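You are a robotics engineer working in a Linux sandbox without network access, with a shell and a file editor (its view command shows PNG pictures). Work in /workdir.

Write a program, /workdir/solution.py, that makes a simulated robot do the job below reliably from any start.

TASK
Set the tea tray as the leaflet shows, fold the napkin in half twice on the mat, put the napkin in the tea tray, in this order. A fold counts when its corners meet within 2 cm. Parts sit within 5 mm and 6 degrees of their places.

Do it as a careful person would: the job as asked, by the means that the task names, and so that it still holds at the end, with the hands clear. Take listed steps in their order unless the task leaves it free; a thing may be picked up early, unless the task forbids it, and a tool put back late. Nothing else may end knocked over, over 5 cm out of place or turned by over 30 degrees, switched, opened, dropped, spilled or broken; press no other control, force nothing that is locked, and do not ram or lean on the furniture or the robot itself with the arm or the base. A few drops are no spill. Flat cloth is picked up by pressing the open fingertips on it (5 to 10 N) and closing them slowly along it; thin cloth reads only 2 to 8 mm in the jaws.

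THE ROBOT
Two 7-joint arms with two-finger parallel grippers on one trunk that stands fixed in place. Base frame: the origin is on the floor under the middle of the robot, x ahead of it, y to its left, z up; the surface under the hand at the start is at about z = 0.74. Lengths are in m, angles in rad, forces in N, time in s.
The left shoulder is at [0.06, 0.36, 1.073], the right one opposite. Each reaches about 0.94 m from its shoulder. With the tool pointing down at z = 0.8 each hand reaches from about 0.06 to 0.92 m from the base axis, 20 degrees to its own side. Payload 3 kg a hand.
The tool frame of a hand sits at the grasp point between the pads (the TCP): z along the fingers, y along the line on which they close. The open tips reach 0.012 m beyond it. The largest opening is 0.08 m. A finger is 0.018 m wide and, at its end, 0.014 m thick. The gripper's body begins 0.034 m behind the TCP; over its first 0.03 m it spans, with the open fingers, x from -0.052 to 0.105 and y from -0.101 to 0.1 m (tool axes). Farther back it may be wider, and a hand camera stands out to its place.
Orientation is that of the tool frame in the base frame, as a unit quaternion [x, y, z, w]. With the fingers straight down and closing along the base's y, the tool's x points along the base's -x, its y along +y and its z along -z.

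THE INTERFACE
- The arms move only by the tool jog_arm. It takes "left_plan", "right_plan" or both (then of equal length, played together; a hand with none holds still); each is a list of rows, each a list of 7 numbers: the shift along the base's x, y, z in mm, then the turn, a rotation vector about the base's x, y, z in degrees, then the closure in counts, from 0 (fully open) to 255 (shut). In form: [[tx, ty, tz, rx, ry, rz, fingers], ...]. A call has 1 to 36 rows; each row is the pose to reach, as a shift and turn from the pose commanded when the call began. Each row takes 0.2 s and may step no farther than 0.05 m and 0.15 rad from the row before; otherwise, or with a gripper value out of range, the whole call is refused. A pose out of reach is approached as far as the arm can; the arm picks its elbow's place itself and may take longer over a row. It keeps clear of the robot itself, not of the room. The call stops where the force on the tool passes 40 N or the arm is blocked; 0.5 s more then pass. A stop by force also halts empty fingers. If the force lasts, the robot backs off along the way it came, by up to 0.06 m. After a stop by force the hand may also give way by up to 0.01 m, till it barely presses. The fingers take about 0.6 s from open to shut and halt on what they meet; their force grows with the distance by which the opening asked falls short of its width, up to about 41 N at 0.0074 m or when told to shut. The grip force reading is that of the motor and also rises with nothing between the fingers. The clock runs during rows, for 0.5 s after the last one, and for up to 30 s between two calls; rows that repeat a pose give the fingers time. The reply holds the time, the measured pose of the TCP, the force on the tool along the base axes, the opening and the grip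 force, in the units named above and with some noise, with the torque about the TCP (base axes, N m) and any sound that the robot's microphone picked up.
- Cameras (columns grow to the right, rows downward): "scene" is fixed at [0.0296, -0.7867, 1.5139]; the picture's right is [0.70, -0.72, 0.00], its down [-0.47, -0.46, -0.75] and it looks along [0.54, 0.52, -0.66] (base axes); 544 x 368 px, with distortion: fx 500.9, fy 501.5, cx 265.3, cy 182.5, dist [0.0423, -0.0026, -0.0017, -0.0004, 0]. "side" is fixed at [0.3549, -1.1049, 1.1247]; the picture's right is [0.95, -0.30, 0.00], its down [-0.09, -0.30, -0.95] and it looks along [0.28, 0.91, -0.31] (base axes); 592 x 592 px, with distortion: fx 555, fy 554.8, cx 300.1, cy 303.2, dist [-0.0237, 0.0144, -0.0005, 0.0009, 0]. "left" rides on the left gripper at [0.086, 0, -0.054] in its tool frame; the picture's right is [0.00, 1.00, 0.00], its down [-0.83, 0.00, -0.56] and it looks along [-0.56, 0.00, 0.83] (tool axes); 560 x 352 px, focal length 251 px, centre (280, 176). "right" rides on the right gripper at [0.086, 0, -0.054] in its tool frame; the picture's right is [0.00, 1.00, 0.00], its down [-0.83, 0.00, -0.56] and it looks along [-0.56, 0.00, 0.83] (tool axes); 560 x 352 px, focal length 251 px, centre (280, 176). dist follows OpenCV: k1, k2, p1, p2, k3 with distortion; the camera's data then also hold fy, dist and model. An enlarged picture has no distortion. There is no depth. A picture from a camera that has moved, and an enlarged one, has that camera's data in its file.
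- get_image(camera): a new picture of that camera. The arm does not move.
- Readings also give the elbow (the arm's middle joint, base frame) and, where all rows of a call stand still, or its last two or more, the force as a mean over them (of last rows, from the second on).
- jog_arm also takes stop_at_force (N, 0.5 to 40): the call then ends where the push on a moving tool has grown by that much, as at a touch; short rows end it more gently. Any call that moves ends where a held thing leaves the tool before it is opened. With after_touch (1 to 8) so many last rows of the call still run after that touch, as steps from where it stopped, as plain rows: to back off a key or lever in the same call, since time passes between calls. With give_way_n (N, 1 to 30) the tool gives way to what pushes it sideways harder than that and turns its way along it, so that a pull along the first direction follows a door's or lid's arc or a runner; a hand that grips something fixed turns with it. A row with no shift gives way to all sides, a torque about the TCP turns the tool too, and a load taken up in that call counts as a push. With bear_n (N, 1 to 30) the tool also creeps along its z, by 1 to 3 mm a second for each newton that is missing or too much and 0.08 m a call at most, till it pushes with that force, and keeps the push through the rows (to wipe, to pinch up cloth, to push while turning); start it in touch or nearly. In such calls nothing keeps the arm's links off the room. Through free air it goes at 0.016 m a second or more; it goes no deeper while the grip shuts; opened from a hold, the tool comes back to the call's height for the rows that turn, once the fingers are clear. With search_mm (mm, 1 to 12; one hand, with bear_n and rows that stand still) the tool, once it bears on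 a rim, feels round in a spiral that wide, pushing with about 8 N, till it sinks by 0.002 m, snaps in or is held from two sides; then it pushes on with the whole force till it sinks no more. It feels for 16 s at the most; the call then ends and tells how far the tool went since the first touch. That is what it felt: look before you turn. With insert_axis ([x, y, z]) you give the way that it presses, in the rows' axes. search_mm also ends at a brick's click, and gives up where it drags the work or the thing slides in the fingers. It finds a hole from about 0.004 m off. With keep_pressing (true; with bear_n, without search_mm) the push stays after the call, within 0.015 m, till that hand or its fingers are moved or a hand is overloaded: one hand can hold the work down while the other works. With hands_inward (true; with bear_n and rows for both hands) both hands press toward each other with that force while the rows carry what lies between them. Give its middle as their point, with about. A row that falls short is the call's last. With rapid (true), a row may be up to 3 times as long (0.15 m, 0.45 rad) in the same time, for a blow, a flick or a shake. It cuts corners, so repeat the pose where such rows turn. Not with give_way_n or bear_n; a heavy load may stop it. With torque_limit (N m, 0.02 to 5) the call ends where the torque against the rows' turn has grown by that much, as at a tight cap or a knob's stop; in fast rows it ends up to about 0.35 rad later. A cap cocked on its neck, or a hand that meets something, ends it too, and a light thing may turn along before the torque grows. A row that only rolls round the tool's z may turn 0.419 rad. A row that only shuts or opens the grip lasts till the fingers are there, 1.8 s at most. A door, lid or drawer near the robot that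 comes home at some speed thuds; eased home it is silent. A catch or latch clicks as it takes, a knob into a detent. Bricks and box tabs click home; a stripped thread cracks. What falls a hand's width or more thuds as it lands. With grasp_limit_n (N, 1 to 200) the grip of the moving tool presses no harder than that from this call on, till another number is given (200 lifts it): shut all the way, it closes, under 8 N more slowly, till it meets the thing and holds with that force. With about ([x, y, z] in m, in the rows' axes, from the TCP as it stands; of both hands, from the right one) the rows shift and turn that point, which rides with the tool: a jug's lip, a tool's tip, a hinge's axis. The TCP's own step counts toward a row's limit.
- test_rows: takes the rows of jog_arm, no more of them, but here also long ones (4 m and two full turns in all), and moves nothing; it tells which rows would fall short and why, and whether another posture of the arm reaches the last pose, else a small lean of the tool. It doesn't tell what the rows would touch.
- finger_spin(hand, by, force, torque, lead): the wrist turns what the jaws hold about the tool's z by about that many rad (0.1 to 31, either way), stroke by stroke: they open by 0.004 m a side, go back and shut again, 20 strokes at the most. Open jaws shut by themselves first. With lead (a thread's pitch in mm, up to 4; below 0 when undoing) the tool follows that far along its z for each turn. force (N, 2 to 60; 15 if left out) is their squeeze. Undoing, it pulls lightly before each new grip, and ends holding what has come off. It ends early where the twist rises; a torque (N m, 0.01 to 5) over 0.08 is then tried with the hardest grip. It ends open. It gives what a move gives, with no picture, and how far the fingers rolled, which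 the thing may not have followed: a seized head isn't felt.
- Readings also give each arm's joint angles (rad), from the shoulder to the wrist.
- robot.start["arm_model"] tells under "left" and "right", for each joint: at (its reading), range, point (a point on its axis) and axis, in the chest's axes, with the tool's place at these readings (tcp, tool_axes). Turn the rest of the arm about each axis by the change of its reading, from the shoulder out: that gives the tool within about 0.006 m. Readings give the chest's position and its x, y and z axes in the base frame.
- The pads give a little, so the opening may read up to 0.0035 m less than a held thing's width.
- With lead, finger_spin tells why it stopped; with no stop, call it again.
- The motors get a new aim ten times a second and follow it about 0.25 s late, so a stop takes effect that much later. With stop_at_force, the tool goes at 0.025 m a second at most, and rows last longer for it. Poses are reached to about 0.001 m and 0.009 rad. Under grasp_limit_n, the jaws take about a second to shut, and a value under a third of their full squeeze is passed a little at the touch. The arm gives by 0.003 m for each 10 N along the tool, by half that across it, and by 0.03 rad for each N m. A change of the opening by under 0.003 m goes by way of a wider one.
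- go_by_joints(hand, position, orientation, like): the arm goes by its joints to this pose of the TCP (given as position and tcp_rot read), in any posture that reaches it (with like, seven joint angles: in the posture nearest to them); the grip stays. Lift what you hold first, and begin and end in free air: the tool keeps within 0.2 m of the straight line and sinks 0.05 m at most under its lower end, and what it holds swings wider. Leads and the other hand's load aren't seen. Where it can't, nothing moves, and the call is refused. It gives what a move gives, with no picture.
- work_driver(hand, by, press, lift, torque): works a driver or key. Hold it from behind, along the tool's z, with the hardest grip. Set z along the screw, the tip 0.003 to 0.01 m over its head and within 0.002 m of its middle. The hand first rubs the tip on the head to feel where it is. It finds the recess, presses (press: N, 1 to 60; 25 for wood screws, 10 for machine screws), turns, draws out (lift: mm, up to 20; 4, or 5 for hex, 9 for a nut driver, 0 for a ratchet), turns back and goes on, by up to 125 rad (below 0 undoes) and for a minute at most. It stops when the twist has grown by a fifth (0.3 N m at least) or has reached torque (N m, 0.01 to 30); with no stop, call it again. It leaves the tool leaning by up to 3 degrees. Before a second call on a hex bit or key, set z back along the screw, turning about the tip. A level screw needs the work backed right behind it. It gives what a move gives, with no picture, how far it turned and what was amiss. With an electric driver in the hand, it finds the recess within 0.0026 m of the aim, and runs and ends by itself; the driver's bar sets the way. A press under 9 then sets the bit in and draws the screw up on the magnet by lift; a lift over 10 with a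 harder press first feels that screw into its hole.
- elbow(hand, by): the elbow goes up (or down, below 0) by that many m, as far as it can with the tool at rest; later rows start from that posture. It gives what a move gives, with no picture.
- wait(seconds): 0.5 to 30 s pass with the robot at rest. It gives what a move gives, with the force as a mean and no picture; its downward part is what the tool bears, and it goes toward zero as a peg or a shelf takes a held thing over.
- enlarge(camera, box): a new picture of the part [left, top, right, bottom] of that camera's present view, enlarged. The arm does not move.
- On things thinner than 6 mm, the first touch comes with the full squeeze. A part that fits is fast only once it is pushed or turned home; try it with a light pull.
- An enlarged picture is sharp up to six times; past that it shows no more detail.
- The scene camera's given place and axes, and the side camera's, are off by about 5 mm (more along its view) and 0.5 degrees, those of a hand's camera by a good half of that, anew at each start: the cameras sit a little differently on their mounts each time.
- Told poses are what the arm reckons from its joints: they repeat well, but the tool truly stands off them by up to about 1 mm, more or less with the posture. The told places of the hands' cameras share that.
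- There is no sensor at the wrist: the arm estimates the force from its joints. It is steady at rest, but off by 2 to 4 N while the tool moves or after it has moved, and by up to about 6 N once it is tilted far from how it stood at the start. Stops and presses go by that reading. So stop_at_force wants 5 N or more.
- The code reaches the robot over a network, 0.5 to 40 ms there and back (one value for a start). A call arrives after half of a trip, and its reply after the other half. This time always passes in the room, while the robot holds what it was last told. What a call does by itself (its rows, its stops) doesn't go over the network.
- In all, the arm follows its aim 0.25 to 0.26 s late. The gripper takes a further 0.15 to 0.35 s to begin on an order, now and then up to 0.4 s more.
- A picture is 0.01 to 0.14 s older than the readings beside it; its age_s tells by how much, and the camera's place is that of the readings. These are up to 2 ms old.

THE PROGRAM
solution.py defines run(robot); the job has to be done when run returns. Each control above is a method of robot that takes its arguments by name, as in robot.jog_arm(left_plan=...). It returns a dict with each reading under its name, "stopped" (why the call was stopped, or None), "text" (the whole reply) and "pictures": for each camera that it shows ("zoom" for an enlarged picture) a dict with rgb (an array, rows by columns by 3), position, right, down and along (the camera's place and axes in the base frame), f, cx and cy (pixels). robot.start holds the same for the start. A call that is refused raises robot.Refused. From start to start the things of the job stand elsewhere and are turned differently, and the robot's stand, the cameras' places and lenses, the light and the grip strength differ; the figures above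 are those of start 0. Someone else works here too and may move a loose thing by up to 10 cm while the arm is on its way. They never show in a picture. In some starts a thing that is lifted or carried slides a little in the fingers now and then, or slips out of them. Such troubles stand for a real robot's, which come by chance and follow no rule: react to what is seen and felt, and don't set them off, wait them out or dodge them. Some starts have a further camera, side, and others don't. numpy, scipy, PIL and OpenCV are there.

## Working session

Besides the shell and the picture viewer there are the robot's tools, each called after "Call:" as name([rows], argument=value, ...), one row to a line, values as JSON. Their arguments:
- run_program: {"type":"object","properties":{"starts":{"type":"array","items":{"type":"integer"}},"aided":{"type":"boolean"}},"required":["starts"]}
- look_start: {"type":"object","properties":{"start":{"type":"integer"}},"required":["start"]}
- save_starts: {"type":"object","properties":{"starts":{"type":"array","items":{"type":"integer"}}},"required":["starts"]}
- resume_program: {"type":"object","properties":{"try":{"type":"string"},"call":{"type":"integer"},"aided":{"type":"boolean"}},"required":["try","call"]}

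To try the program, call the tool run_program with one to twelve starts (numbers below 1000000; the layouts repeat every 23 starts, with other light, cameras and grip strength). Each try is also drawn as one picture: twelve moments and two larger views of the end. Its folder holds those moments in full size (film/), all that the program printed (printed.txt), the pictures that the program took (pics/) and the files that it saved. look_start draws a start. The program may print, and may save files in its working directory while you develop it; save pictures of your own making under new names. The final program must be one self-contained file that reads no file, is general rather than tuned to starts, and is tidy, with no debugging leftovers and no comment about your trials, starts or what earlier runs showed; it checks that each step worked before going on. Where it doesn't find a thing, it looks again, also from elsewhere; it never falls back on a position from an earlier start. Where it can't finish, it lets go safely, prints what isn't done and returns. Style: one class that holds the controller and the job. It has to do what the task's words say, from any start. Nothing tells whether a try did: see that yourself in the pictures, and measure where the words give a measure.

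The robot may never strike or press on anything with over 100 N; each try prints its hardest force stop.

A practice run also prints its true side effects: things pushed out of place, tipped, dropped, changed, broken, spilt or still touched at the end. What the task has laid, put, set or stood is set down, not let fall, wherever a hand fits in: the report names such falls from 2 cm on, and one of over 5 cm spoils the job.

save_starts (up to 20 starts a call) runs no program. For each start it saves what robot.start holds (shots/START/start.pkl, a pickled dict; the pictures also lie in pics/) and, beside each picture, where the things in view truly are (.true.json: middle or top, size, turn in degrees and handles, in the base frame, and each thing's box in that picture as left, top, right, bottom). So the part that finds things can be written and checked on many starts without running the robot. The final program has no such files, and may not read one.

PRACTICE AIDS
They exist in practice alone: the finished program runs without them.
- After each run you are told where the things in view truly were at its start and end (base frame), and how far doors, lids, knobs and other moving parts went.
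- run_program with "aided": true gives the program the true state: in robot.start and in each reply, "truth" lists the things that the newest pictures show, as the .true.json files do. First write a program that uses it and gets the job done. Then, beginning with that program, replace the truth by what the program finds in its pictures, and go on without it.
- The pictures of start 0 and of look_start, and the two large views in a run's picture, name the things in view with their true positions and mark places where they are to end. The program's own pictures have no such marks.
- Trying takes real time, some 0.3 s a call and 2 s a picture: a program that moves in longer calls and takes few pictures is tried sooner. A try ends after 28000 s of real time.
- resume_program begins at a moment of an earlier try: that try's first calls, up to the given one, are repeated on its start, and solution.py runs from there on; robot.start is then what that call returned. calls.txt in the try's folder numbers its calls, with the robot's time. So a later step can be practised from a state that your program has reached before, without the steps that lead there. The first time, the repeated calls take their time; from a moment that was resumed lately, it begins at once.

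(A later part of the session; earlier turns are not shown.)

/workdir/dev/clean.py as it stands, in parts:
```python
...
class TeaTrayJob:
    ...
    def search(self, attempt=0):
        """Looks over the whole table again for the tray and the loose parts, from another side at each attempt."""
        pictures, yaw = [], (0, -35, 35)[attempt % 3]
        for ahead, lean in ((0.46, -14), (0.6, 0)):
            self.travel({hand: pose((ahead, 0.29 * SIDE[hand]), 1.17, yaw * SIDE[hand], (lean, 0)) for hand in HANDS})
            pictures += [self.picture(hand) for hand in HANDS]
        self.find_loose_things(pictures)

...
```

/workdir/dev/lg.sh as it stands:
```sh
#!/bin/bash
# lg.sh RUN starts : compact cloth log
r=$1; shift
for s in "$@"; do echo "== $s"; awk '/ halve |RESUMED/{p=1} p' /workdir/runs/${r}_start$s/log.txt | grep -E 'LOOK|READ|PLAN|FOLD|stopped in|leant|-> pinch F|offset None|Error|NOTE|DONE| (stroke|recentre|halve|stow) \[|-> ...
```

```bash
cd /workdir; for s in 47 48 50; do echo == $s; grep -vE 'pic p|JOINTS' runs/100_start$s/log.txt | cut -c1-170 | sed -E 's/  +/ /g' | awk '/search/{n++} n<1{b[NR]=$0} n==1&&!d{for(i=NR-16;i<NR;i++)print b[i]; d=1} d&&n<3'; done
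```

```text
== 47
 28.4 #19 put [right, tea caddy, [0.0200, -10.0000], [0.586, 0.156, 0.743]] 
 . r[0.5861, 0.1556, 0.7963] F[-0.2, -0.3, 0.8] w0.0536 g13.3 touch
 37.4 #22 release [right, tea caddy, [0.586, 0.156, 0.743]] 
 40.0 #25 pick [left, tea caddy, [0.586, 0.156, 0.796, -45.0, 0.0, -0.0, 75.0]] 
 . l[0.5867, 0.1555, 0.7954] F[0.0, 0.1, -1.6] w0.0533 g13.6 
 -> pick True
 51.6 #31 put [left, tea caddy, [0.0200, 0.0000], [0.803, 0.3708, 0.746]] 
 51.6 #31 insert [left, tea caddy, [0.0200, 0.0000]] 
 -> insert True
 62.5 #36 release [left, tea caddy, [0.8036, 0.3698, 0.746]] 
 65.3 #39 seat [sugar tin] 
 65.3 #39 pick [right, sugar tin, [0.7749, -0.4448, 0.775, 45.0, -14.1421, -14.1421, 71.0]] 
 . r[0.7754, -0.4473, 0.7745] F[0.8, -0.2, 0.3] w0.0496 g13.2 
 -> pick True
 75.4 #45 put [right, sugar tin, [0.0200, -20.0000], [0.586, 0.156, 0.743]] 
 . l[0.7373, 0.3653, 0.9216] F[-1.3, 1.1, 1.8] w0.0673 g0.0 r[0.7386, -0.3274, 0.8668] F[0.0, 1.8, 1.4] w0.0348 g0.1 stopped in row 7 (right hand): the hel
 84.5 #49 search [1] 
 90.2 #55 pick [right, sugar tin, [0.7949, -0.4489, 0.775, 60.0, -10.0, -17.3205, 71.0]] 
 . r[0.7972, -0.4509, 0.7749] F[-0.4, -0.4, 1.2] w0.0492 g13.5 
 -> pick True
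 104.7 #61 put [right, sugar tin, [0.0200, -20.0000], [0.586, 0.156, 0.743]] 
 . l[0.5727, 0.2995, 1.1604] F[-1.5, 1.1, -1.1] w0.0781 g0.0 r[0.754, -0.3296, 0.8642] F[-0.1, 1.3, -0.2] w0.0326 g0.1 stopped in row 7 (right hand): the h
 114.0 #65 search [3] 
 121.2 #71 pick [right, sugar tin, [0.8751, -0.4123, 0.775, -15.0, 14.4889, -3.8823, 71.0]] 
 . r[0.8794, -0.4133, 0.7756] F[0.1, -0.2, -0.3] w0.0573 g13.9 
 -> pick True
 136.0 #77 put [right, sugar tin, [0.0200, 15.0000], [0.586, 0.156, 0.743]] 
 . l[0.5526, 0.3057, 1.153] F[-1.5, 1.5, -3.2] w0.0781 g0.0 r[0.7739, -0.2062, 0.8687] F[0.5, 1.3, 0.9] w0.0392 g0.1 stopped in row 10 (right hand): the he
== 48
 0.0 #0 survey [] 
 10.4 #13 set_tray [] 
 10.4 #13 seat [tea caddy] 
 10.4 #13 pick [right, tea caddy, [0.5512, -0.4683, 0.793, 172.5, -0.0, 0.0, 75.0]] 
 . r[0.5537, -0.4647, 0.793] F[0.7, -1.3, 0.2] w0.053 g14.6 
 -> pick True
 26.8 #19 put [right, tea caddy, [0.0200, 0.0000], [0.606, -0.196, 0.743]] 
 . r[0.6069, -0.1963, 0.7976] F[0.0, -1.3, 1.9] w0.0528 g14.4 touch
 32.9 #22 release [right, tea caddy, [0.606, -0.196, 0.743]] 
 35.5 #25 pick [left, tea caddy, [0.606, -0.196, 0.796, -127.5, -9.1314, -11.9003, 75.0]] 
 . l[0.6057, -0.195, 0.7951] F[-0.9, 0.1, 0.7] w0.0536 g14.9 
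 -> pick True
 47.0 #31 put [left, tea caddy, [0.0200, 15.0000], [0.8704, 0.451, 0.746]] 
 47.0 #31 insert [left, tea caddy, [0.0200, 15.0000]] 
 . l[0.7959, 0.2771, 0.9157] F[-0.5, 1.8, 0.0] w0.0336 g0.1 heard: thud / stopped in row 18 (left hand): the held thing left the tool; the commanded pose
 -> insert False
 55.9 #35 search [2] 
 61.1 #41 pick [left, tea caddy, [0.6275, 0.1405, 0.796, 30.0, 12.9904, 7.5, 75.0]] 
 -> pick False
 68.8 #43 pick [left, tea caddy, [0.6206, 0.1206, 0.796, 30.0, 12.9904, 7.5, 75.0]] 
 . l[0.6239, 0.1218, 0.8067] F[-1.4, -0.1, 20.8] w0.0256 g14.4 
 -> pick False
 82.6 #50 pick [left, tea caddy, [0.6222, 0.1238, 0.796, 30.0, 12.9904, 7.5, 75.0]] 
 . l[0.6283, 0.1183, 0.8053] F[-0.2, 0.3, 13.7] w0.0306 g8.1 
 -> pick False
 94.6 #57 pick [left, tea caddy, [0.6262, 0.1195, 0.796, 30.0, 12.9904, 7.5, 75.0]] 
 -> pick False
 96.1 #59 pick [left, tea caddy, [0.626, 0.1075, 0.796, 30.0, 12.9904, 7.5, 75.0]] 
 . l[0.6307, 0.11, 0.8018] F[-0.9, 0.5, 15.0] w0.0384 g11.0 
 -> pick False
 106.9 #66 pick [left, tea caddy, [0.6302, 0.1102, 0.796, 30.0, 12.9904, 7.5, 75.0]] 
 . l[0.6323, 0.1017, 0.803] F[0.8, 0.7, 11.3] w0.035 g4.1 
 -> pick False
 118.2 #73 pick [left, tea caddy, [0.631, 0.1028, 0.796, 30.0, 12.9904, 7.5, 75.0]] 
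 -> pick False
 119.8 #75 pick [left, tea caddy, [0.638, 0.0874, 0.796, 30.0, 12.9904, 7.5, 75.0]] 
 . l[0.6369, 0.0844, 0.8045] F[-2.1, 0.2, 17.3] w0.0322 g9.2 
 -> pick False
 131.3 #82 pick [left, tea caddy, [0.6355, 0.0862, 0.796, 30.0, 12.9904, 7.5, 75.0]] 
 -> pick False
 132.8 #84 pick [left, tea caddy, [0.6437, 0.0898, 0.796, 30.0, 12.9904, 7.5, 75.0]] 
 . l[0.6487, 0.0904, 0.8049] F[-0.8, 1.3, 14.7] w0.0312 g9.2 
 -> pick False
 144.7 #91 pick [left, tea caddy, [0.6464, 0.0914, 0.796, 30.0, 12.9904, 7.5, 75.0]] 
 . l[0.6442, 0.0911, 0.803] F[0.0, 1.1, 11.8] w0.0368 g6.8 
 -> pick False
 157.3 #98 pick [left, tea caddy, [0.6431, 0.0924, 0.796, 30.0, 12.9904, 7.5, 75.0]] 
 -> pick False
 158.9 #100 pick [left, tea caddy, [0.6409, 0.0841, 0.796, 30.0, 12.9904, 7.5, 75.0]] 
 . l[0.6343, 0.0844, 0.8024] F[-3.3, 0.5, 14.2] w0.0368 g13.8 
 -> pick False
 170.3 #107 pick [left, tea caddy, [0.6335, 0.0853, 0.796, 30.0, 12.9904, 7.5, 75.0]] 
 . l[0.6348, 0.0921, 0.8023] F[-1.9, 0.9, 14.7] w0.0372 g12.3 
 -> pick False
 182.5 #114 pick [left, tea caddy, [0.6341, 0.0925, 0.796, 30.0, 12.9904, 7.5, 75.0]] 
 . l[0.6386, 0.0835, 0.8088] F[-1.4, 0.8, 22.5] w0.014 g8.8 
 -> pick False
 197.3 #121 pick [left, tea caddy, [0.6364, 0.0855, 0.796, 30.0, 12.9904, 7.5, 75.0]] 
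 -> pick False
 198.9 #123 pick [left, tea caddy, [0.6437, 0.0813, 0.796, 30.0, 12.9904, 7.5, 75.0]] 
 -> pick False
 200.2 #125 pick [left, tea caddy, [0.6329, 0.0869, 0.796, 30.0, 12.9904, 7.5, 75.0]] 
 -> pick False
 201.5 #127 pick [left, tea caddy, [0.6429, 0.0817, 0.796, 30.0, 12.9904, 7.5, 75.0]] 
 -> pick False
 202.8 #129 pick [left, tea caddy, [0.6333, 0.0869, 0.796, 30.0, 12.9904, 7.5, 75.0]] 
 -> pick False
 204.1 #131 pick [left, tea caddy, [0.6433, 0.0817, 0.796, 30.0, 12.9904, 7.5, 75.0]] 
 -> pick False
 205.3 #133 clear_hands [] 
 File "solution.py", line 1992, in run
 try: job.run()
 ~~~~~~~^^
 File "solution.py", line 2043, in _run
 try: s.survey(); s.set_tray(); s.place_napkin(); s.set_tray(); _log('DONE')
 ~~~~~~~~~~^^
 File "solution.py", line 820, in set_tray
 self.seat(name)
 ~~~~~~~~~^^^^^^
 File "solution.py", line 860, in seat
 raise RuntimeError(f"the {name} is not in its pocket")
 RuntimeError('the tea caddy is not in its pocket')
END 210.0 cpu 19.6 {tea caddy:[0.6331, 0.0863, 0.743], sugar tin:[0.7663, -0.439, 0.74], milk powder tin:[0.895, -0.478, 0.74], enamel cup:[0.6777, -0.4662, 0.74]} [0.734
== 50
 105.2 #66 seat [milk powder tin] 
 105.2 #66 pick [right, milk powder tin, [0.8474, -0.4795, 0.771, 135.0, 7.0711, -7.0711, 67.0]] 
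 . r[0.8465, -0.4805, 0.7702] F[0.6, 1.6, 2.1] w0.0456 g16.7 
 -> pick True
 115.9 #72 put [right, milk powder tin, [0.0200, -10.0000], [0.586, 0.08, 0.743]] 
 . r[0.5859, 0.08, 0.7776] F[-0.3, 1.5, 2.0] w0.0445 g15.9 touch
 124.1 #75 release [right, milk powder tin, [0.586, 0.08, 0.743]] 
 126.7 #78 pick [left, milk powder tin, [0.586, 0.08, 0.782, -22.5, 0.0, -0.0, 67.0]] 
 -> pick False
 130.9 #80 pick [left, milk powder tin, [0.5775, 0.0877, 0.782, -22.5, 0.0, -0.0, 67.0]] 
 . l[0.5785, 0.087, 0.7823] F[-0.2, -1.3, 0.8] w0.0464 g15.1 
 -> pick True
 138.2 #86 put [left, milk powder tin, [0.0120, 0.0000], [0.7003, 0.4888, 0.746]] 
 138.2 #86 insert [left, milk powder tin, [0.0120, 0.0000]] 
 . l[0.6882, 0.3553, 0.8993] F[-1.1, -0.1, -0.4] w0.0175 g0.1 stopped in row 12 (left hand): the held thing left the tool; the commanded pose is now the 
 -> insert False
 145.2 #90 search [3] 
 149.7 #96 pick [left, milk powder tin, [0.6129, 0.275, 0.785, 15.0, 0.0, 0.0, 67.0]] 
 . l[0.6109, 0.2754, 0.7849] F[0.1, 0.3, 0.7] w0.0505 g16.8 
 -> pick True
 162.0 #102 put [left, milk powder tin, [0.0120, 0.0000], [0.7009, 0.4889, 0.746]] 
 162.0 #102 insert [left, milk powder tin, [0.0120, 0.0000]] 
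 . l[0.7002, 0.4891, 0.7996] F[0.0, -0.7, 1.2] w0.0505 g16.8 touch
 . l[0.7025, 0.4866, 0.796] F[1.0, 2.6, 6.8] w0.0509 g16.7 the left tool went since the first touch: [0.0022, -0.0026, -0.0033]
 -> insert False
 . l[0.5866, 0.0798, 0.7807] F[-0.2, 0.1, 2.1] w0.0505 g17.1 touch
 194.5 #112 release [left, milk powder tin, [0.586, 0.08, 0.743]] 
 197.2 #115 search [5] 
 201.9 #121 pick [left, milk powder tin, [0.5888, 0.0425, 0.782, 37.5, 0.0, 0.0, 67.0]] 
 -> pick False
 209.7 #123 pick [left, milk powder tin, [0.596, 0.0786, 0.782, 37.5, 0.0, 0.0, 67.0]] 
 . l[0.5949, 0.0796, 0.7816] F[-0.6, -1.5, 1.2] w0.0642 g15.2 
 -> pick False
 218.0 #130 pick [left, milk powder tin, [0.5945, 0.079, 0.782, 37.5, 0.0, 0.0, 67.0]] 
 . l[0.5954, 0.0794, 0.7816] F[-0.8, -1.4, 2.5] w0.0642 g15.4 
 -> pick False
 226.8 #137 pick [left, milk powder tin, [0.5958, 0.0797, 0.782, 37.5, 0.0, 0.0, 67.0]] 
 . l[0.596, 0.0798, 0.7818] F[-0.1, -0.8, 0.4] w0.0642 g15.7 
 -> pick False
 235.5 #144 pick [left, milk powder tin, [0.5954, 0.0793, 0.782, 37.5, 0.0, 0.0, 67.0]] 
 . l[0.5938, 0.0807, 0.7815] F[-0.4, -1.1, 1.6] w0.0642 g15.2 
 -> pick False
 244.3 #151 pick [left, milk powder tin, [0.5943, 0.0806, 0.782, 37.5, 0.0, 0.0, 67.0]] 
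 . l[0.5935, 0.0821, 0.7812] F[0.7, -0.6, 2.1] w0.0642 g15.1 
 -> pick False
 253.3 #158 pick [left, milk powder tin, [0.5938, 0.0809, 0.782, 37.5, 0.0, 0.0, 67.0]] 
 . l[0.593, 0.0813, 0.7814] F[-1.4, -0.5, 0.6] w0.0642 g15.0 
 -> pick False
 262.1 #165 pick [left, milk powder tin, [0.5931, 0.0815, 0.782, 37.5, 0.0, 0.0, 67.0]] 
 . l[0.5927, 0.0816, 0.7822] F[-0.4, 0.1, 1.8] w0.0642 g14.7 
 -> pick False
 270.3 #172 pick [left, milk powder tin, [0.5928, 0.0813, 0.782, 37.5, 0.0, 0.0, 67.0]] 
 . l[0.5928, 0.0826, 0.7819] F[-0.3, -0.9, -0.4] w0.0642 g15.8 
 -> pick False
 278.4 #179 pick [left, milk powder tin, [0.5929, 0.0817, 0.782, 37.5, 0.0, 0.0, 67.0]] 
 . l[0.5943, 0.0826, 0.7817] F[0.2, -1.0, 1.5] w0.0642 g15.5 
 -> pick False
 286.7 #186 pick [left, milk powder tin, [0.5931, 0.082, 0.782, 37.5, 0.0, 0.0, 67.0]] 
 . l[0.5945, 0.0815, 0.7822] F[-1.3, -0.5, 1.2] w0.0642 g14.8 
 -> pick False
 295.5 #193 pick [left, milk powder tin, [0.5936, 0.0817, 0.782, 37.5, 0.0, 0.0, 67.0]] 
 . l[0.5943, 0.0811, 0.7822] F[-0.4, -0.3, 0.9] w0.0642 g14.6 
 -> pick False
 304.4 #200 pick [left, milk powder tin, [0.5933, 0.0809, 0.782, 37.5, 0.0, 0.0, 67.0]] 
 . l[0.5935, 0.0805, 0.7813] F[-0.9, -0.8, 1.3] w0.0642 g15.7 
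 -> pick False
 313.0 #207 pick [left, milk powder tin, [0.593, 0.0803, 0.782, 37.5, 0.0, 0.0, 67.0]] 
 . l[0.5935, 0.0812, 0.7816] F[-0.8, 0.2, 1.1] w0.0642 g14.8 
 -> pick False
 321.5 #214 pick [left, milk powder tin, [0.5931, 0.0805, 0.782, 37.5, 0.0, 0.0, 67.0]] 
 . l[0.592, 0.0814, 0.7813] F[0.1, -1.7, 1.0] w0.0642 g15.1 
 -> pick False
 329.9 #221 pick [left, milk powder tin, [0.5927, 0.0811, 0.782, 37.5, 0.0, 0.0, 67.0]] 
 . l[0.5925, 0.0823, 0.7817] F[0.0, -1.2, 0.9] w0.0642 g15.6 
 -> pick False
 338.7 #228 pick [left, milk powder tin, [0.5932, 0.0817, 0.782, 37.5, 0.0, 0.0, 67.0]] 
 . l[0.5924, 0.0818, 0.7821] F[0.1, 0.1, 0.3] w0.0642 g15.3 
 -> pick False
 347.1 #235 pick [left, milk powder tin, [0.5928, 0.0823, 0.782, 37.5, 0.0, 0.0, 67.0]] 
 . l[0.5923, 0.0817, 0.7818] F[-0.5, 0.1, 2.4] w0.0642 g15.3 
 -> pick False
 355.9 #242 clear_hands [] 
 File "solution.py", line 1992, in run
 try: job.run()
 ~~~~~~~^^
 File "solution.py", line 2043, in _run
 try: s.survey(); s.set_tray(); s.place_napkin(); s.set_tray(); _log('DONE')
 ~~~~~~~~~~^^
 File "solution.py", line 820, in set_tray
 self.seat(name)
 ~~~~~~~~~^^^^^^
 File "solution.py", line 860, in seat
 raise RuntimeError(f"the {name} is not in its pocket")
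 RuntimeError('the milk powder tin is not in its pocket')
END 360.5 cpu 24.8 {tea caddy:[0.5773, 0.4527, 0.746], sugar tin:[0.6404, 0.4688, 0.746], milk powder tin:[0.5925, 0.0813, 0.743], enamel cup:[0.6452, -0.4103, 0.74]} [0.
```

```bash
cd /workdir; python3 - <<'EOF'
import glob,re,collections
st=collections.defaultdict(lambda:[0,0,0])
for f in sorted(glob.glob('runs/*/log.txt')):
    g=None;intin=False;c=0
    for l in open(f):
        if re.search(r' pick \[',l): intin=True;g=None
        if re.search(r' (halve|lay) \[',l): intin=False
        m=re.search(r'w0\.0[456]\d* g([\d.]+)',l)
        if intin and g is None and m and float(m[1])>5: g=int(float(m[1])//3*3); st[g][0]+=1
        if intin and 'left the tool' in l and g is not None: st[g][1]+=1; print(f.split('/')[1],g,end='; ')
        if ' release [' in l: c=0
        if 'pic' in l and 'release' in l:
            c+=1
            if c==2 and g: st[g][2]+=1
print(); print(sorted(st.items()))
EOF
dev/lg.sh 100 52 58 55 63 | cut -c1-230
```

```text
043_start20 27; 043_start21 27; 043_start3 21; 043_start8 30; 048_start17 21; 048_start21 21; 048_start7 18; 048_start7 18; 048_start8 18; 048_start8 18; 080_start24 21; 080_start26 15; 080_start44 21; 080_start44 21; 080_start44 18; 098_start13 21; 098_start21 21; 098_start6 18; 098_start8 18; 100_start47 12; 100_start47 12; 100_start47 12; 100_start47 12; 100_start48 12; 100_start50 15; 100_start55 15; 100_start55 15; 100_start58 12; 100_start63 12; 100_start65 15; 100_start65 15; 
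[(6, [1, 0, 0]), (9, [2, 0, 0]), (12, [53, 7, 0]), (15, [79, 6, 0]), (18, [183, 7, 1]), (21, [186, 8, 2]), (24, [17, 0, 0]), (27, [18, 2, 0]), (30, [14, 1, 0])]
== 52
 halve
184 p30 .30 (.40 .40 .74 .97) d98,99,255 rope:-0.30
226 p32 .39 (.40 .40 .65 .86) d30,169,454 triangle:0.02
270 p35 .51 (.40 .97 .40 .40) d69,264,445 sheet:0.18
324 p38 .57 (.40 .40 .95 .97) d160,179,444 stroke
337 p39 .57 (.63 .40 .92 .97) d172,180,420 sheet:2.85 -> pinch False
415 p42 .56 (.40 .40 .84 .69) d168,177,413 stroke -> stroke False NOPLAN sheet 4 NOPLAN triangle 2 rope:0.73
455 p44 .40 (.65 .40 .90 .40) d130,141,449 sheet:0.40
507 p47 .92 (.97 .40 .94 .94) d293,322,453 stroke
520 p48 .96 (.97 .75 .94 .95) d306,329,473 stroke
533 p49 1.03 (.95 .91 .97 .96) d329,335,478 second:5.80 second:4.40 second:0.60 second:0.56 second:0.45 second:0.43 second:0.45 second:0.51 second:0.55 second:0.59 second:0.89 second:3.37 second:3.35 second:0.81 second:0.37 second
611 p52 .55 d16,33,339 READ [[-33,-1],[-23,-4],[-19,-3]] w [-33,-34] [0.99 .99] true [[[0,-2],[-33,-4]],[[-16,-2],[0,2]]] stroke
623 p53 .53 d8,16,336 READ [[-9,0],[-17,-2],[-19,-2]] w [-11,-34] [0.98 .99] true [[[0,-1],[-8,-1]],[[-16,-2],[0,2]]] stroke
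634 p54 .52 d5,8,336 READ [[-9,0],[-12,-2],[-7,-2]] w [-9,-15] [0.98 .99] true [[[0,-1],[-8,-1]],[[-3,-2],[0,2]]] second:0.12
696 p57 .26 d8,8,38 z[1,1,9,4] READ [[-11,-9],[-12,-43],[-2,-34]] w [-7,23] [0.6 .99] est42 T[[[7,-37],[13,-33],[-1,0],[-1,-34]]] drag:0.03
721 p59 .27 d5,11,41 z[1,1,10,6] READ [[-14,13],[-18,-23],[-6,-36]] w [6,19] [0.63 .98] est54 T[[[3,-41],[8,-38],[-2,1],[-6,-34]]] stroke
731 p60 .27 d6,7,19 z[1,1,11,6] READ [[-16,34],[-12,15],[-6,-19]] w [-6,17] [0.79 .97] est57 T[[[0,-19],[5,-16],[-2,0],[-6,-16]]] drag:0.05
756 p62 .27 d5,6,20 z[1,1,10,6] READ [[-10,-10],[-16,-29],[-8,-20]] w [-15,12] [0.68 .97] est28 T[[[-3,-20],[3,-19],[-3,0],[-8,-18]]] stroke
769 p63 .26 d1,6,14 z[2,1,9,3] READ [[-12,32],[-11,32],[-8,0]] w [-9,3] [0.96 .97] est34 T[[[-2,0],[4,8],[-1,0],[-8,1]]] drag:0.03
795 p65 .26 d3,3,8 z[2,1,10,4] READ [[-10,-8],[-19,-8],[-10,-1]] w [-20,1] [0.72 .97] est11 T[[[-5,-3],[-3,1],[-2,-2],[-10,-4]]] stow drag:0.75
830 p68 .27 d3,4,8 z[5,4,13,7] READ [[-10,-9],[-20,-12],[-10,-3]] w [-20,4] [0.69 .98] est15 T[[[-3,-5],[-3,-1],[0,-2],[-8,-4]]]DONE

== 58
 halve
253 p43 .28 (.55 .40 .40 .92) d74,105,260 rope:-0.23 . the left forearm leant on something,up to 24 N / (left hand): the arm was blocked rope:-0.09
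299 p45 .34 (.83 .56 .40 .40) d6,83,300 rope:0.18 -> pinch False
357 p47 .33 (.40 .40 .40 .81) d18,68,300 rope:1.32
397 p49 .35 (.40 .40 .40 .40) d57,153,351 rope:1.34
447 p51 .42 (.40 .40 .70 .83) d44,137,344 sheet:1.57 . (right hand): the force on the tool passed its limit at 42 N (the readings are from after the stop) . (right hand): the force on the tool passed its limit at 40 N (the reading
508 p54 .71 (.74 .40 .59 .91) d185,243,352 stroke -> stroke False stroke -> stroke False stroke . (left hand): the force on the tool passed its limit at 40 N (the readings are from after the stop)
522 p55 .68 (.73 .40 .69 .91) d176,246,351 square:1.81
571 p58 .93 (.83 .95 .40 .62) d258,295,426 stroke
584 p59 .94 (.92 .96 .40 .88) d283,289,429 stroke
600 p61 .95 (.86 .94 .77 .74) d312,312,471 stroke
613 p62 1.03 (.95 .98 .88 .86) d325,332,471 second:2.36 second:1.34 second:0.84 second:0.72 second:0.53 second:0.47 second:0.48 second:0.61 second:0.56 second:0.85 second:1.05 second:2.89 second:2.59 second:0.43 second:0.43 second
664 p65 .51 d27,28,337 READ [[-24,-2],[-10,-2],[1,1]] w [-49,-2] [0.94 .98] true [[[4,-12],[-21,1]],[[2,1],[20,21]]]
666 p66 .51 d27,28,337 READ [[-24,-2],[-10,-2],[1,0]] w [-49,-3] [0.93 .98] true [[[4,-12],[-21,1]],[[2,1],[20,20]]] stroke
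684 p67 .59 (.76 .98 .93 .40) d56,90,343 sheet:2.75 halve
725 p70 .85 (.91 .40 .86 .40) d276,279,424 stroke -> stroke False stroke . (left hand): the force on the tool passed its limit at 40 N (the readings are from after the stop)
739 p71 .94 (.92 .70 .85 .40) d293,297,441 stroke -> stroke False stroke -> stroke False stroke -> stroke False stroke -> stroke False stroke -> stroke False stroke -> stroke False stroke -> stroke False recentre stroke
756 p72 .97 (.97 .40 .91 .40) d289,317,460 stroke
770 p73 1.00 (.96 .83 .86 .62) d313,318,463 stroke -> stroke False stroke -> stroke False stroke -> stroke False stroke -> stroke False stroke -> stroke False stroke -> stroke False stroke -> stroke False recentre stroke
791 p74 1.01 (.95 .40 .96 .85) d314,317,464 stroke
804 p76 1.02 (.93 .68 .80 .96) d318,320,464 first:0.35
859 p79 .52 d20,26,330 READ [[-22,-2],[-11,-5],[2,-3]] w [-57,7] [0.99 .98] true [[[0,-6],[-26,-9]],[[2,4],[21,11]]]
861 p80 .52 d20,26,330 READ [[-22,-1],[-10,-4],[2,-2]] w [-49,10] [0.89 .99] true [[[5,-3],[-21,-5]],[[3,3],[22,10]]] stroke
880 p82 .60 (.91 .98 .90 .40) d54,95,335 sheet:2.08 . (left hand): the force on the tool passed its limit at 40 N (the readings are from after the stop) halve
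965 p85 .80 (.83 .63 .58 .40) d262,275,400 stroke -> stroke False stroke -> stroke False stroke -> stroke False recentre stroke
987 p86 .85 (.88 .63 .59 .40) d281,292,427 stroke
1000 p87 .92 (.94 .66 .91 .40) d297,312,456 stroke -> stroke False stroke -> stroke False stroke
1017 p89 1.03 (.96 .85 .92 .84) d318,319,462 first:0.47
1057 p92 .51 d16,22,332 READ [[-17,1],[-15,3],[-2,2]] w [-39,-26] [0.94 .94] true [[[7,-5],[-14,0]],[[4,6],[13,18]]] stroke
1069 p93 .50 d8,16,332 READ [[-9,2],[-14,5],[-2,2]] w [-16,-25] [0.99 .94] true [[[3,-1],[-4,4]],[[3,6],[13,19]]] stroke
1081 p94 .51 d8,18,333 READ [[-9,2],[-11,4],[0,2]] w [-15,-20] [0.99 .97] true [[[3,-2],[-4,2]],[[5,3],[16,17]]] second:0.19
1136 p97 .27 d9,10,27 z[1,8,4,5] READ [[-2,1],[1,-8],[1,-8]] w [12,10] [0.88 .99] est14 T[[[9,5],[-1,3],[0,-6],[20,12]]] stow drag:0.85
1168 p100 .27 d4,10,16 z[4,15,14,11] READ [[-1,25],[0,9],[2,-16]] w [2,2] [0.98 .99] est41 T[[[2,-13],[-1,1],[1,-9],[12,0]]] stroke
1179 p101 .26 d5,11,16 z[4,15,15,11] READ [[-1,23],[0,9],[2,-14]] w [-6,8] [0.97 .98] est38 T[[[2,-13],[-1,3],[0,-8],[12,-1]]] drag:2.85 . (right hand): the force on the tool passed its limit at 40 N (the readings are from after t
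1226 p103 .25 d8,12,20 z[4,13,13,10] READ [[-1,-4],[1,-22],[2,-17]] w [-24,-3] [0.87 .99] est17 T[[[0,-18],[-2,2],[0,-10],[11,-4]]]DONE

== 55
 halve
283 p57 .30 (.40 .40 .97 .40) d100,117,258 rope:-0.36
323 p59 .43 (.87 .40 .58 .87) d31,217,469 triangle:0.00
360 p62 .45 (.40 .40 .40 .40) d37,277,453 sheet:1.03
401 p65 .84 (.40 .40 .40 .97) d253,295,434 stroke
414 p66 .91 (.51 .60 .90 .98) d278,313,444 stroke
434 p68 .96 (.73 .83 .95 .94) d315,326,482 stroke
448 p70 1.03 (.66 .93 .97 .98) d327,331,480 stroke -> stroke False stroke
461 p71 1.02 (.84 .96 .93 .98) d329,330,479 second:5.90 second:1.01 second:0.61 second:0.56 second:0.45 second:0.44 second:0.45 second:0.52 second:0.55 second:0.59 second:0.89 second:3.43 second:3.37 second:2.79 second:0.35 second
531 p74 .55 d28,46,339 READ [[-28,0],[-27,-7],[-27,-7]] w [-21,-43] [0.92 .8 ] true [[[4,2],[-24,-1]],[[20,2],[-25,-9]]] stroke
544 p75 .53 d9,46,337 READ [[-9,0],[-19,-40],[-27,-39]] w [-13,-41] [0.98 .94] true [[[1,-3],[-7,-5]],[[21,-29],[-23,-41]]] stroke
555 p76 .54 d37,52,356 READ [[1,0],[0,-3],[5,-2]] w [22,-11] [0.97 .86] true [[[3,-3],[45,27]],[[16,7],[-11,33]]] stroke
567 p77 .53 d26,30,351 READ [[1,20],[-1,18],[-10,-2]] w [6,-23] [0.98 .89] true [[[2,-2],[19,19]],[[11,6],[-14,22]]] stroke
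580 p78 .52 d14,15,335 READ [[0,2],[0,0],[-1,-3]] w [5,-9] [0.99 .93] true [[[2,-1],[16,3]],[[12,7],[-3,7]]] stroke
592 p79 .52 d13,16,335 READ [[1,5],[-10,4],[-6,-1]] w [9,-5] [0.98 .97] true [[[1,-3],[12,9]],[[8,3],[-5,1]]] second:0.09
639 p82 .27 d11,23,34 z[8,2,6,9] READ [[-19,4],[-20,-8],[-19,-12]] w [-25,-8] [0.9 .99] est25 T[[[0,1],[8,8],[-19,-13],[-19,21]]] drag:0.04
661 p84 .27 d9,25,34 z[6,2,5,8] READ [[-16,3],[-19,-11],[-19,-14]] w [-25,-14] [0.97 .99] est25 T[[[1,1],[9,6],[-16,-17],[-20,17]]] stroke
671 p85 .27 d13,23,34 z[5,2,4,7] READ [[-10,5],[-6,-5],[-5,-10]] w [-22,6] [0.98 .98] est19 T[[[1,1],[21,12],[-4,-11],[-12,22]]] drag:0.05
694 p87 .30 d22,26,58 z[5,4,4,6] READ none
697 p88 .29 d22,26,58 z[5,4,4,6] READ none halve
698 p89 .29 (.70 .65 .73 .74) d22,26,58 z[5,4,4,6] sheet:1.50
731 p92 .38 (.40 .66 .40 .52) d47,106,269 rope:1.30
770 p94 .42 (.40 .40 .40 .92) d62,184,467 triangle:0.00
802 p97 .42 (.40 .40 .40 .70) d21,274,448 sheet:1.02
835 p100 .84 (.57 .79 .40 .40) d279,282,444 stroke -> stroke False stroke
851 p102 1.00 (.93 .98 .81 .54) d308,312,463 stroke -> stroke False stroke -> stroke False stroke
867 p103 1.01 (.92 .95 .84 .40) d319,322,463 stroke -> stroke False stroke -> stroke False stroke . (left hand): the force on the tool passed its limit at 40 N (the readings are from after the stop)
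880 p104 1.01 (.92 .93 .85 .40) d320,321,465 stroke -> stroke False stroke -> stroke False stroke
892 p105 .99 (.93 .98 .77 .40) d303,320,462 stroke -> stroke False stroke -> stroke False stroke
904 p106 .94 (.91 .97 .73 .40) d261,313,460 stroke -> stroke False stroke -> stroke False stroke -> stroke False recentre stroke
921 p107 1.01 (.94 .97 .91 .84) d322,322,464 first:0.24
986 p110 .56 d30,37,337 READ [[-30,0],[-31,0],[-34,0]] w [-37,-31] [0.96 .97] true [[[-31,1],[4,-10]],[[-1,1],[-31,1]]] stroke
1000 p111 .53 d8,37,336 READ [[-26,32],[-21,30],[-9,-2]] w [-35,-14] [0.96 .96] true [[[-24,33],[11,22]],[[2,-1],[-6,-3]]] stroke
1013 p112 .54 d30,45,351 READ [[1,-3],[-1,-4],[1,0]] w [-25,19] [0.89 .96] true [[[-17,-31],[7,-13]],[[2,-1],[37,-29]]] stroke
1024 p113 .53 d21,28,344 READ [[-17,-3],[-6,-22],[1,-19]] w [-28,3] [0.9 .96] true [[[-17,-21],[9,-11]],[[3,-2],[15,-19]]] stroke
1037 p114 .51 d9,15,335 READ [[-4,-1],[-2,-2],[0,-1]] w [-17,3] [0.97 .96] true [[[-7,-5],[8,-9]],[[1,-1],[9,-2]]] stroke
1047 p115 .52 d8,16,335 READ [[-5,0],[-9,-4],[1,-5]] w [-6,5] [0.97 .95] true [[[-6,-1],[8,-9]],[[0,-1],[6,-6]]] second:0.09
1094 p118 .26 d8,16,31 z[8,4,3,3] READ [[2,-7],[1,-14],[4,-7]] w [10,17] [0.87 .94] est18 T[[[0,-7],[6,8],[25,-16],[23,-8]]] drag:0.04
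1117 p120 .26 d8,16,30 z[7,4,4,3] READ [[1,-6],[1,-15],[3,-9]] w [7,18] [0.87 .94] est20 T[[[1,-8],[7,6],[25,-18],[24,-10]]] stroke
1127 p121 .26 d6,10,22 z[5,5,2,3] READ [[2,-3],[1,-7],[2,-4]] w [13,17] [0.9 .95] est17 T[[[1,-4],[5,6],[22,-7],[21,-1]]] stow drag:0.61
1161 p124 .26 d6,13,23 z[11,10,7,6] READ [[0,-7],[1,-23],[3,-16]] w [15,15] [0.85 .93] est22 T[[[-2,-8],[5,3],[18,-16],[16,-10]]] stroke
1173 p125 .26 d6,12,24 z[9,8,5,5] READ [[1,-6],[1,-20],[2,-14]] w [16,13] [0.89 .97] est19 T[[[-2,-7],[4,4],[18,-15],[16,-10]]] drag:1.37
1210 p127 .26 d7,15,42 z[15,7,7,6] READ [[0,4],[1,-25],[2,-30]] w [-4,15] [0.94 .95] est37 T[[[0,-11],[4,3],[21,-35],[19,-28]]] drag:0.04
1237 p129 .26 d6,17,42 z[14,7,6,5] READ [[-3,6],[-2,-26],[0,-32]] w [-15,21] [0.95 .95] est43 T[[[-3,-14],[5,2],[15,-39],[13,-33]]] stroke
1249 p130 .26 d2,12,25 z[9,8,3,3] READ [[0,16],[-2,1],[-2,-15]] w [2,12] [0.95 .94] est35 T[[[-7,2],[5,4],[10,-16],[8,-15]]] drag:0.04 if s.now['time']>CAP and control=='enlarge': raise RuntimeError('cap') RuntimeError('cap')

== 63
 halve
375 p84 .28 (.40 .40 .94 .58) d64,98,166 rope:-0.35
418 p86 .38 (.72 .94 .40 .40) d78,174,390 sheet:1.38 . the right forearm leant on something,up to 6 N / touch . (left hand): the force on the tool passed its limit at 40 N (the readings are from after the stop)
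469 p89 .28 (.40 .40 .40 .40) d85,231,317 rope:1.37
500 p91 .45 (.40 .99 .40 .40) d132,134,393 sheet:0.38
545 p94 .67 (.91 .40 .40 .63) d187,230,397 NOPLAN square 4 sheet:3.70
587 p97 .71 (.94 .40 .40 .72) d176,262,398 stroke -> stroke False stroke -> stroke False stroke . (right hand): the force on the tool passed its limit at 40 N (the readings are from after the stop)
603 p98 .69 (.93 .40 .40 .40) d154,257,365 NOPLAN square 4 sheet:3.62
643 p101 .74 (.94 .78 .40 .40) d243,247,388 stroke
658 p102 .83 (.98 .94 .40 .83) d233,268,413 stroke -> stroke False stroke -> stroke False stroke -> stroke False stroke -> stroke False stroke
674 p103 .87 (.87 .88 .40 .40) d275,297,426 NOPLAN square 4 sheet:1.58
713 p106 .81 (.92 .54 .54 .75) d267,270,399 stroke -> stroke False stroke -> stroke False stroke
730 p107 .77 (.95 .61 .55 .61) d249,251,412 stroke
744 p108 .88 (.96 .93 .40 .73) d266,287,436 NOPLAN square 4 sheet:1.08
807 p111 .73 (.95 .40 .40 .76) d232,259,393 stroke
824 p112 .74 (.96 .77 .40 .81) d243,261,414 stroke
839 p113 .85 (.91 .98 .60 .40) d283,284,436 NOPLAN square 4 sheet:0.62
885 p116 .60 (.90 .40 .40 .40) d210,259,367 stroke
902 p118 .66 (.92 .40 .40 .40) d246,263,405 square:1.96
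941 p121 .80 (.40 .94 .40 .57) d254,305,419 stroke
955 p122 .88 (.92 .92 .61 .84) d264,314,451 stroke
970 p123 .92 (.95 .88 .61 .79) d291,316,468 stroke -> stroke False stroke -> stroke False stroke -> stroke False stroke -> stroke False stroke -> stroke False stroke -> stroke False stroke
985 p124 .94 (.96 .89 .62 .88) d298,314,452 stroke
1002 p125 .94 (.96 .92 .61 .84) d293,315,450 stroke -> stroke False stroke
1014 p126 1.00 (.95 .91 .78 .85) d324,324,469 stroke -> stroke False stroke -> stroke False stroke
1027 p128 .96 (.90 .82 .40 .91) d321,324,470 stroke
1040 p129 1.00 (.88 .90 .76 .95) d328,329,472 stroke
1057 p130 .98 (.87 .96 .66 .94) d318,319,474 square:1.18
1107 p133 1.00 (.94 .82 .58 .96) d311,321,467 stroke
1123 p134 1.00 (.95 .90 .63 .96) d315,321,461 stroke
1139 p136 .97 (.88 .83 .68 .95) d312,318,473 stroke -> stroke False stroke -> stroke False stroke -> stroke False recentre stroke
1159 p138 .98 (.96 .88 .61 .95) d311,327,477 stroke -> stroke False stroke -> stroke False stroke -> stroke False stroke
1174 p139 1.02 (.95 .97 .40 .93) d326,330,470 stroke -> stroke False stroke -> stroke False stroke -> stroke False stroke -> stroke False stroke
1190 p140 1.01 (.90 .95 .61 .94) d325,330,470 NOPLAN second 1 NOPLAN second 1 NOPLAN second 1 second:0.08 second:0.05 second:0.03 second:0.00 second:0.10 second:0.00 second:0.00 second:0.52 NOPLAN second 1 NOPLAN second 1 NOPLAN s
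1236 p143 .51 d19,26,347 READ [[-10,-1],[1,-15],[0,-14]] w [-27,-2] [0.99 .93] true [[[1,-4],[-14,-16]],[[20,-14],[9,10]]] stroke
1248 p144 .50 d5,16,339 READ [[-1,0],[2,-2],[0,-2]] w [-20,9] [0.98 .96] true [[[0,-4],[-4,-7]],[[19,-3],[6,6]]] stroke if s.now['time']>CAP and control=='enlarge': raise RuntimeError('cap') RuntimeError('cap')
```

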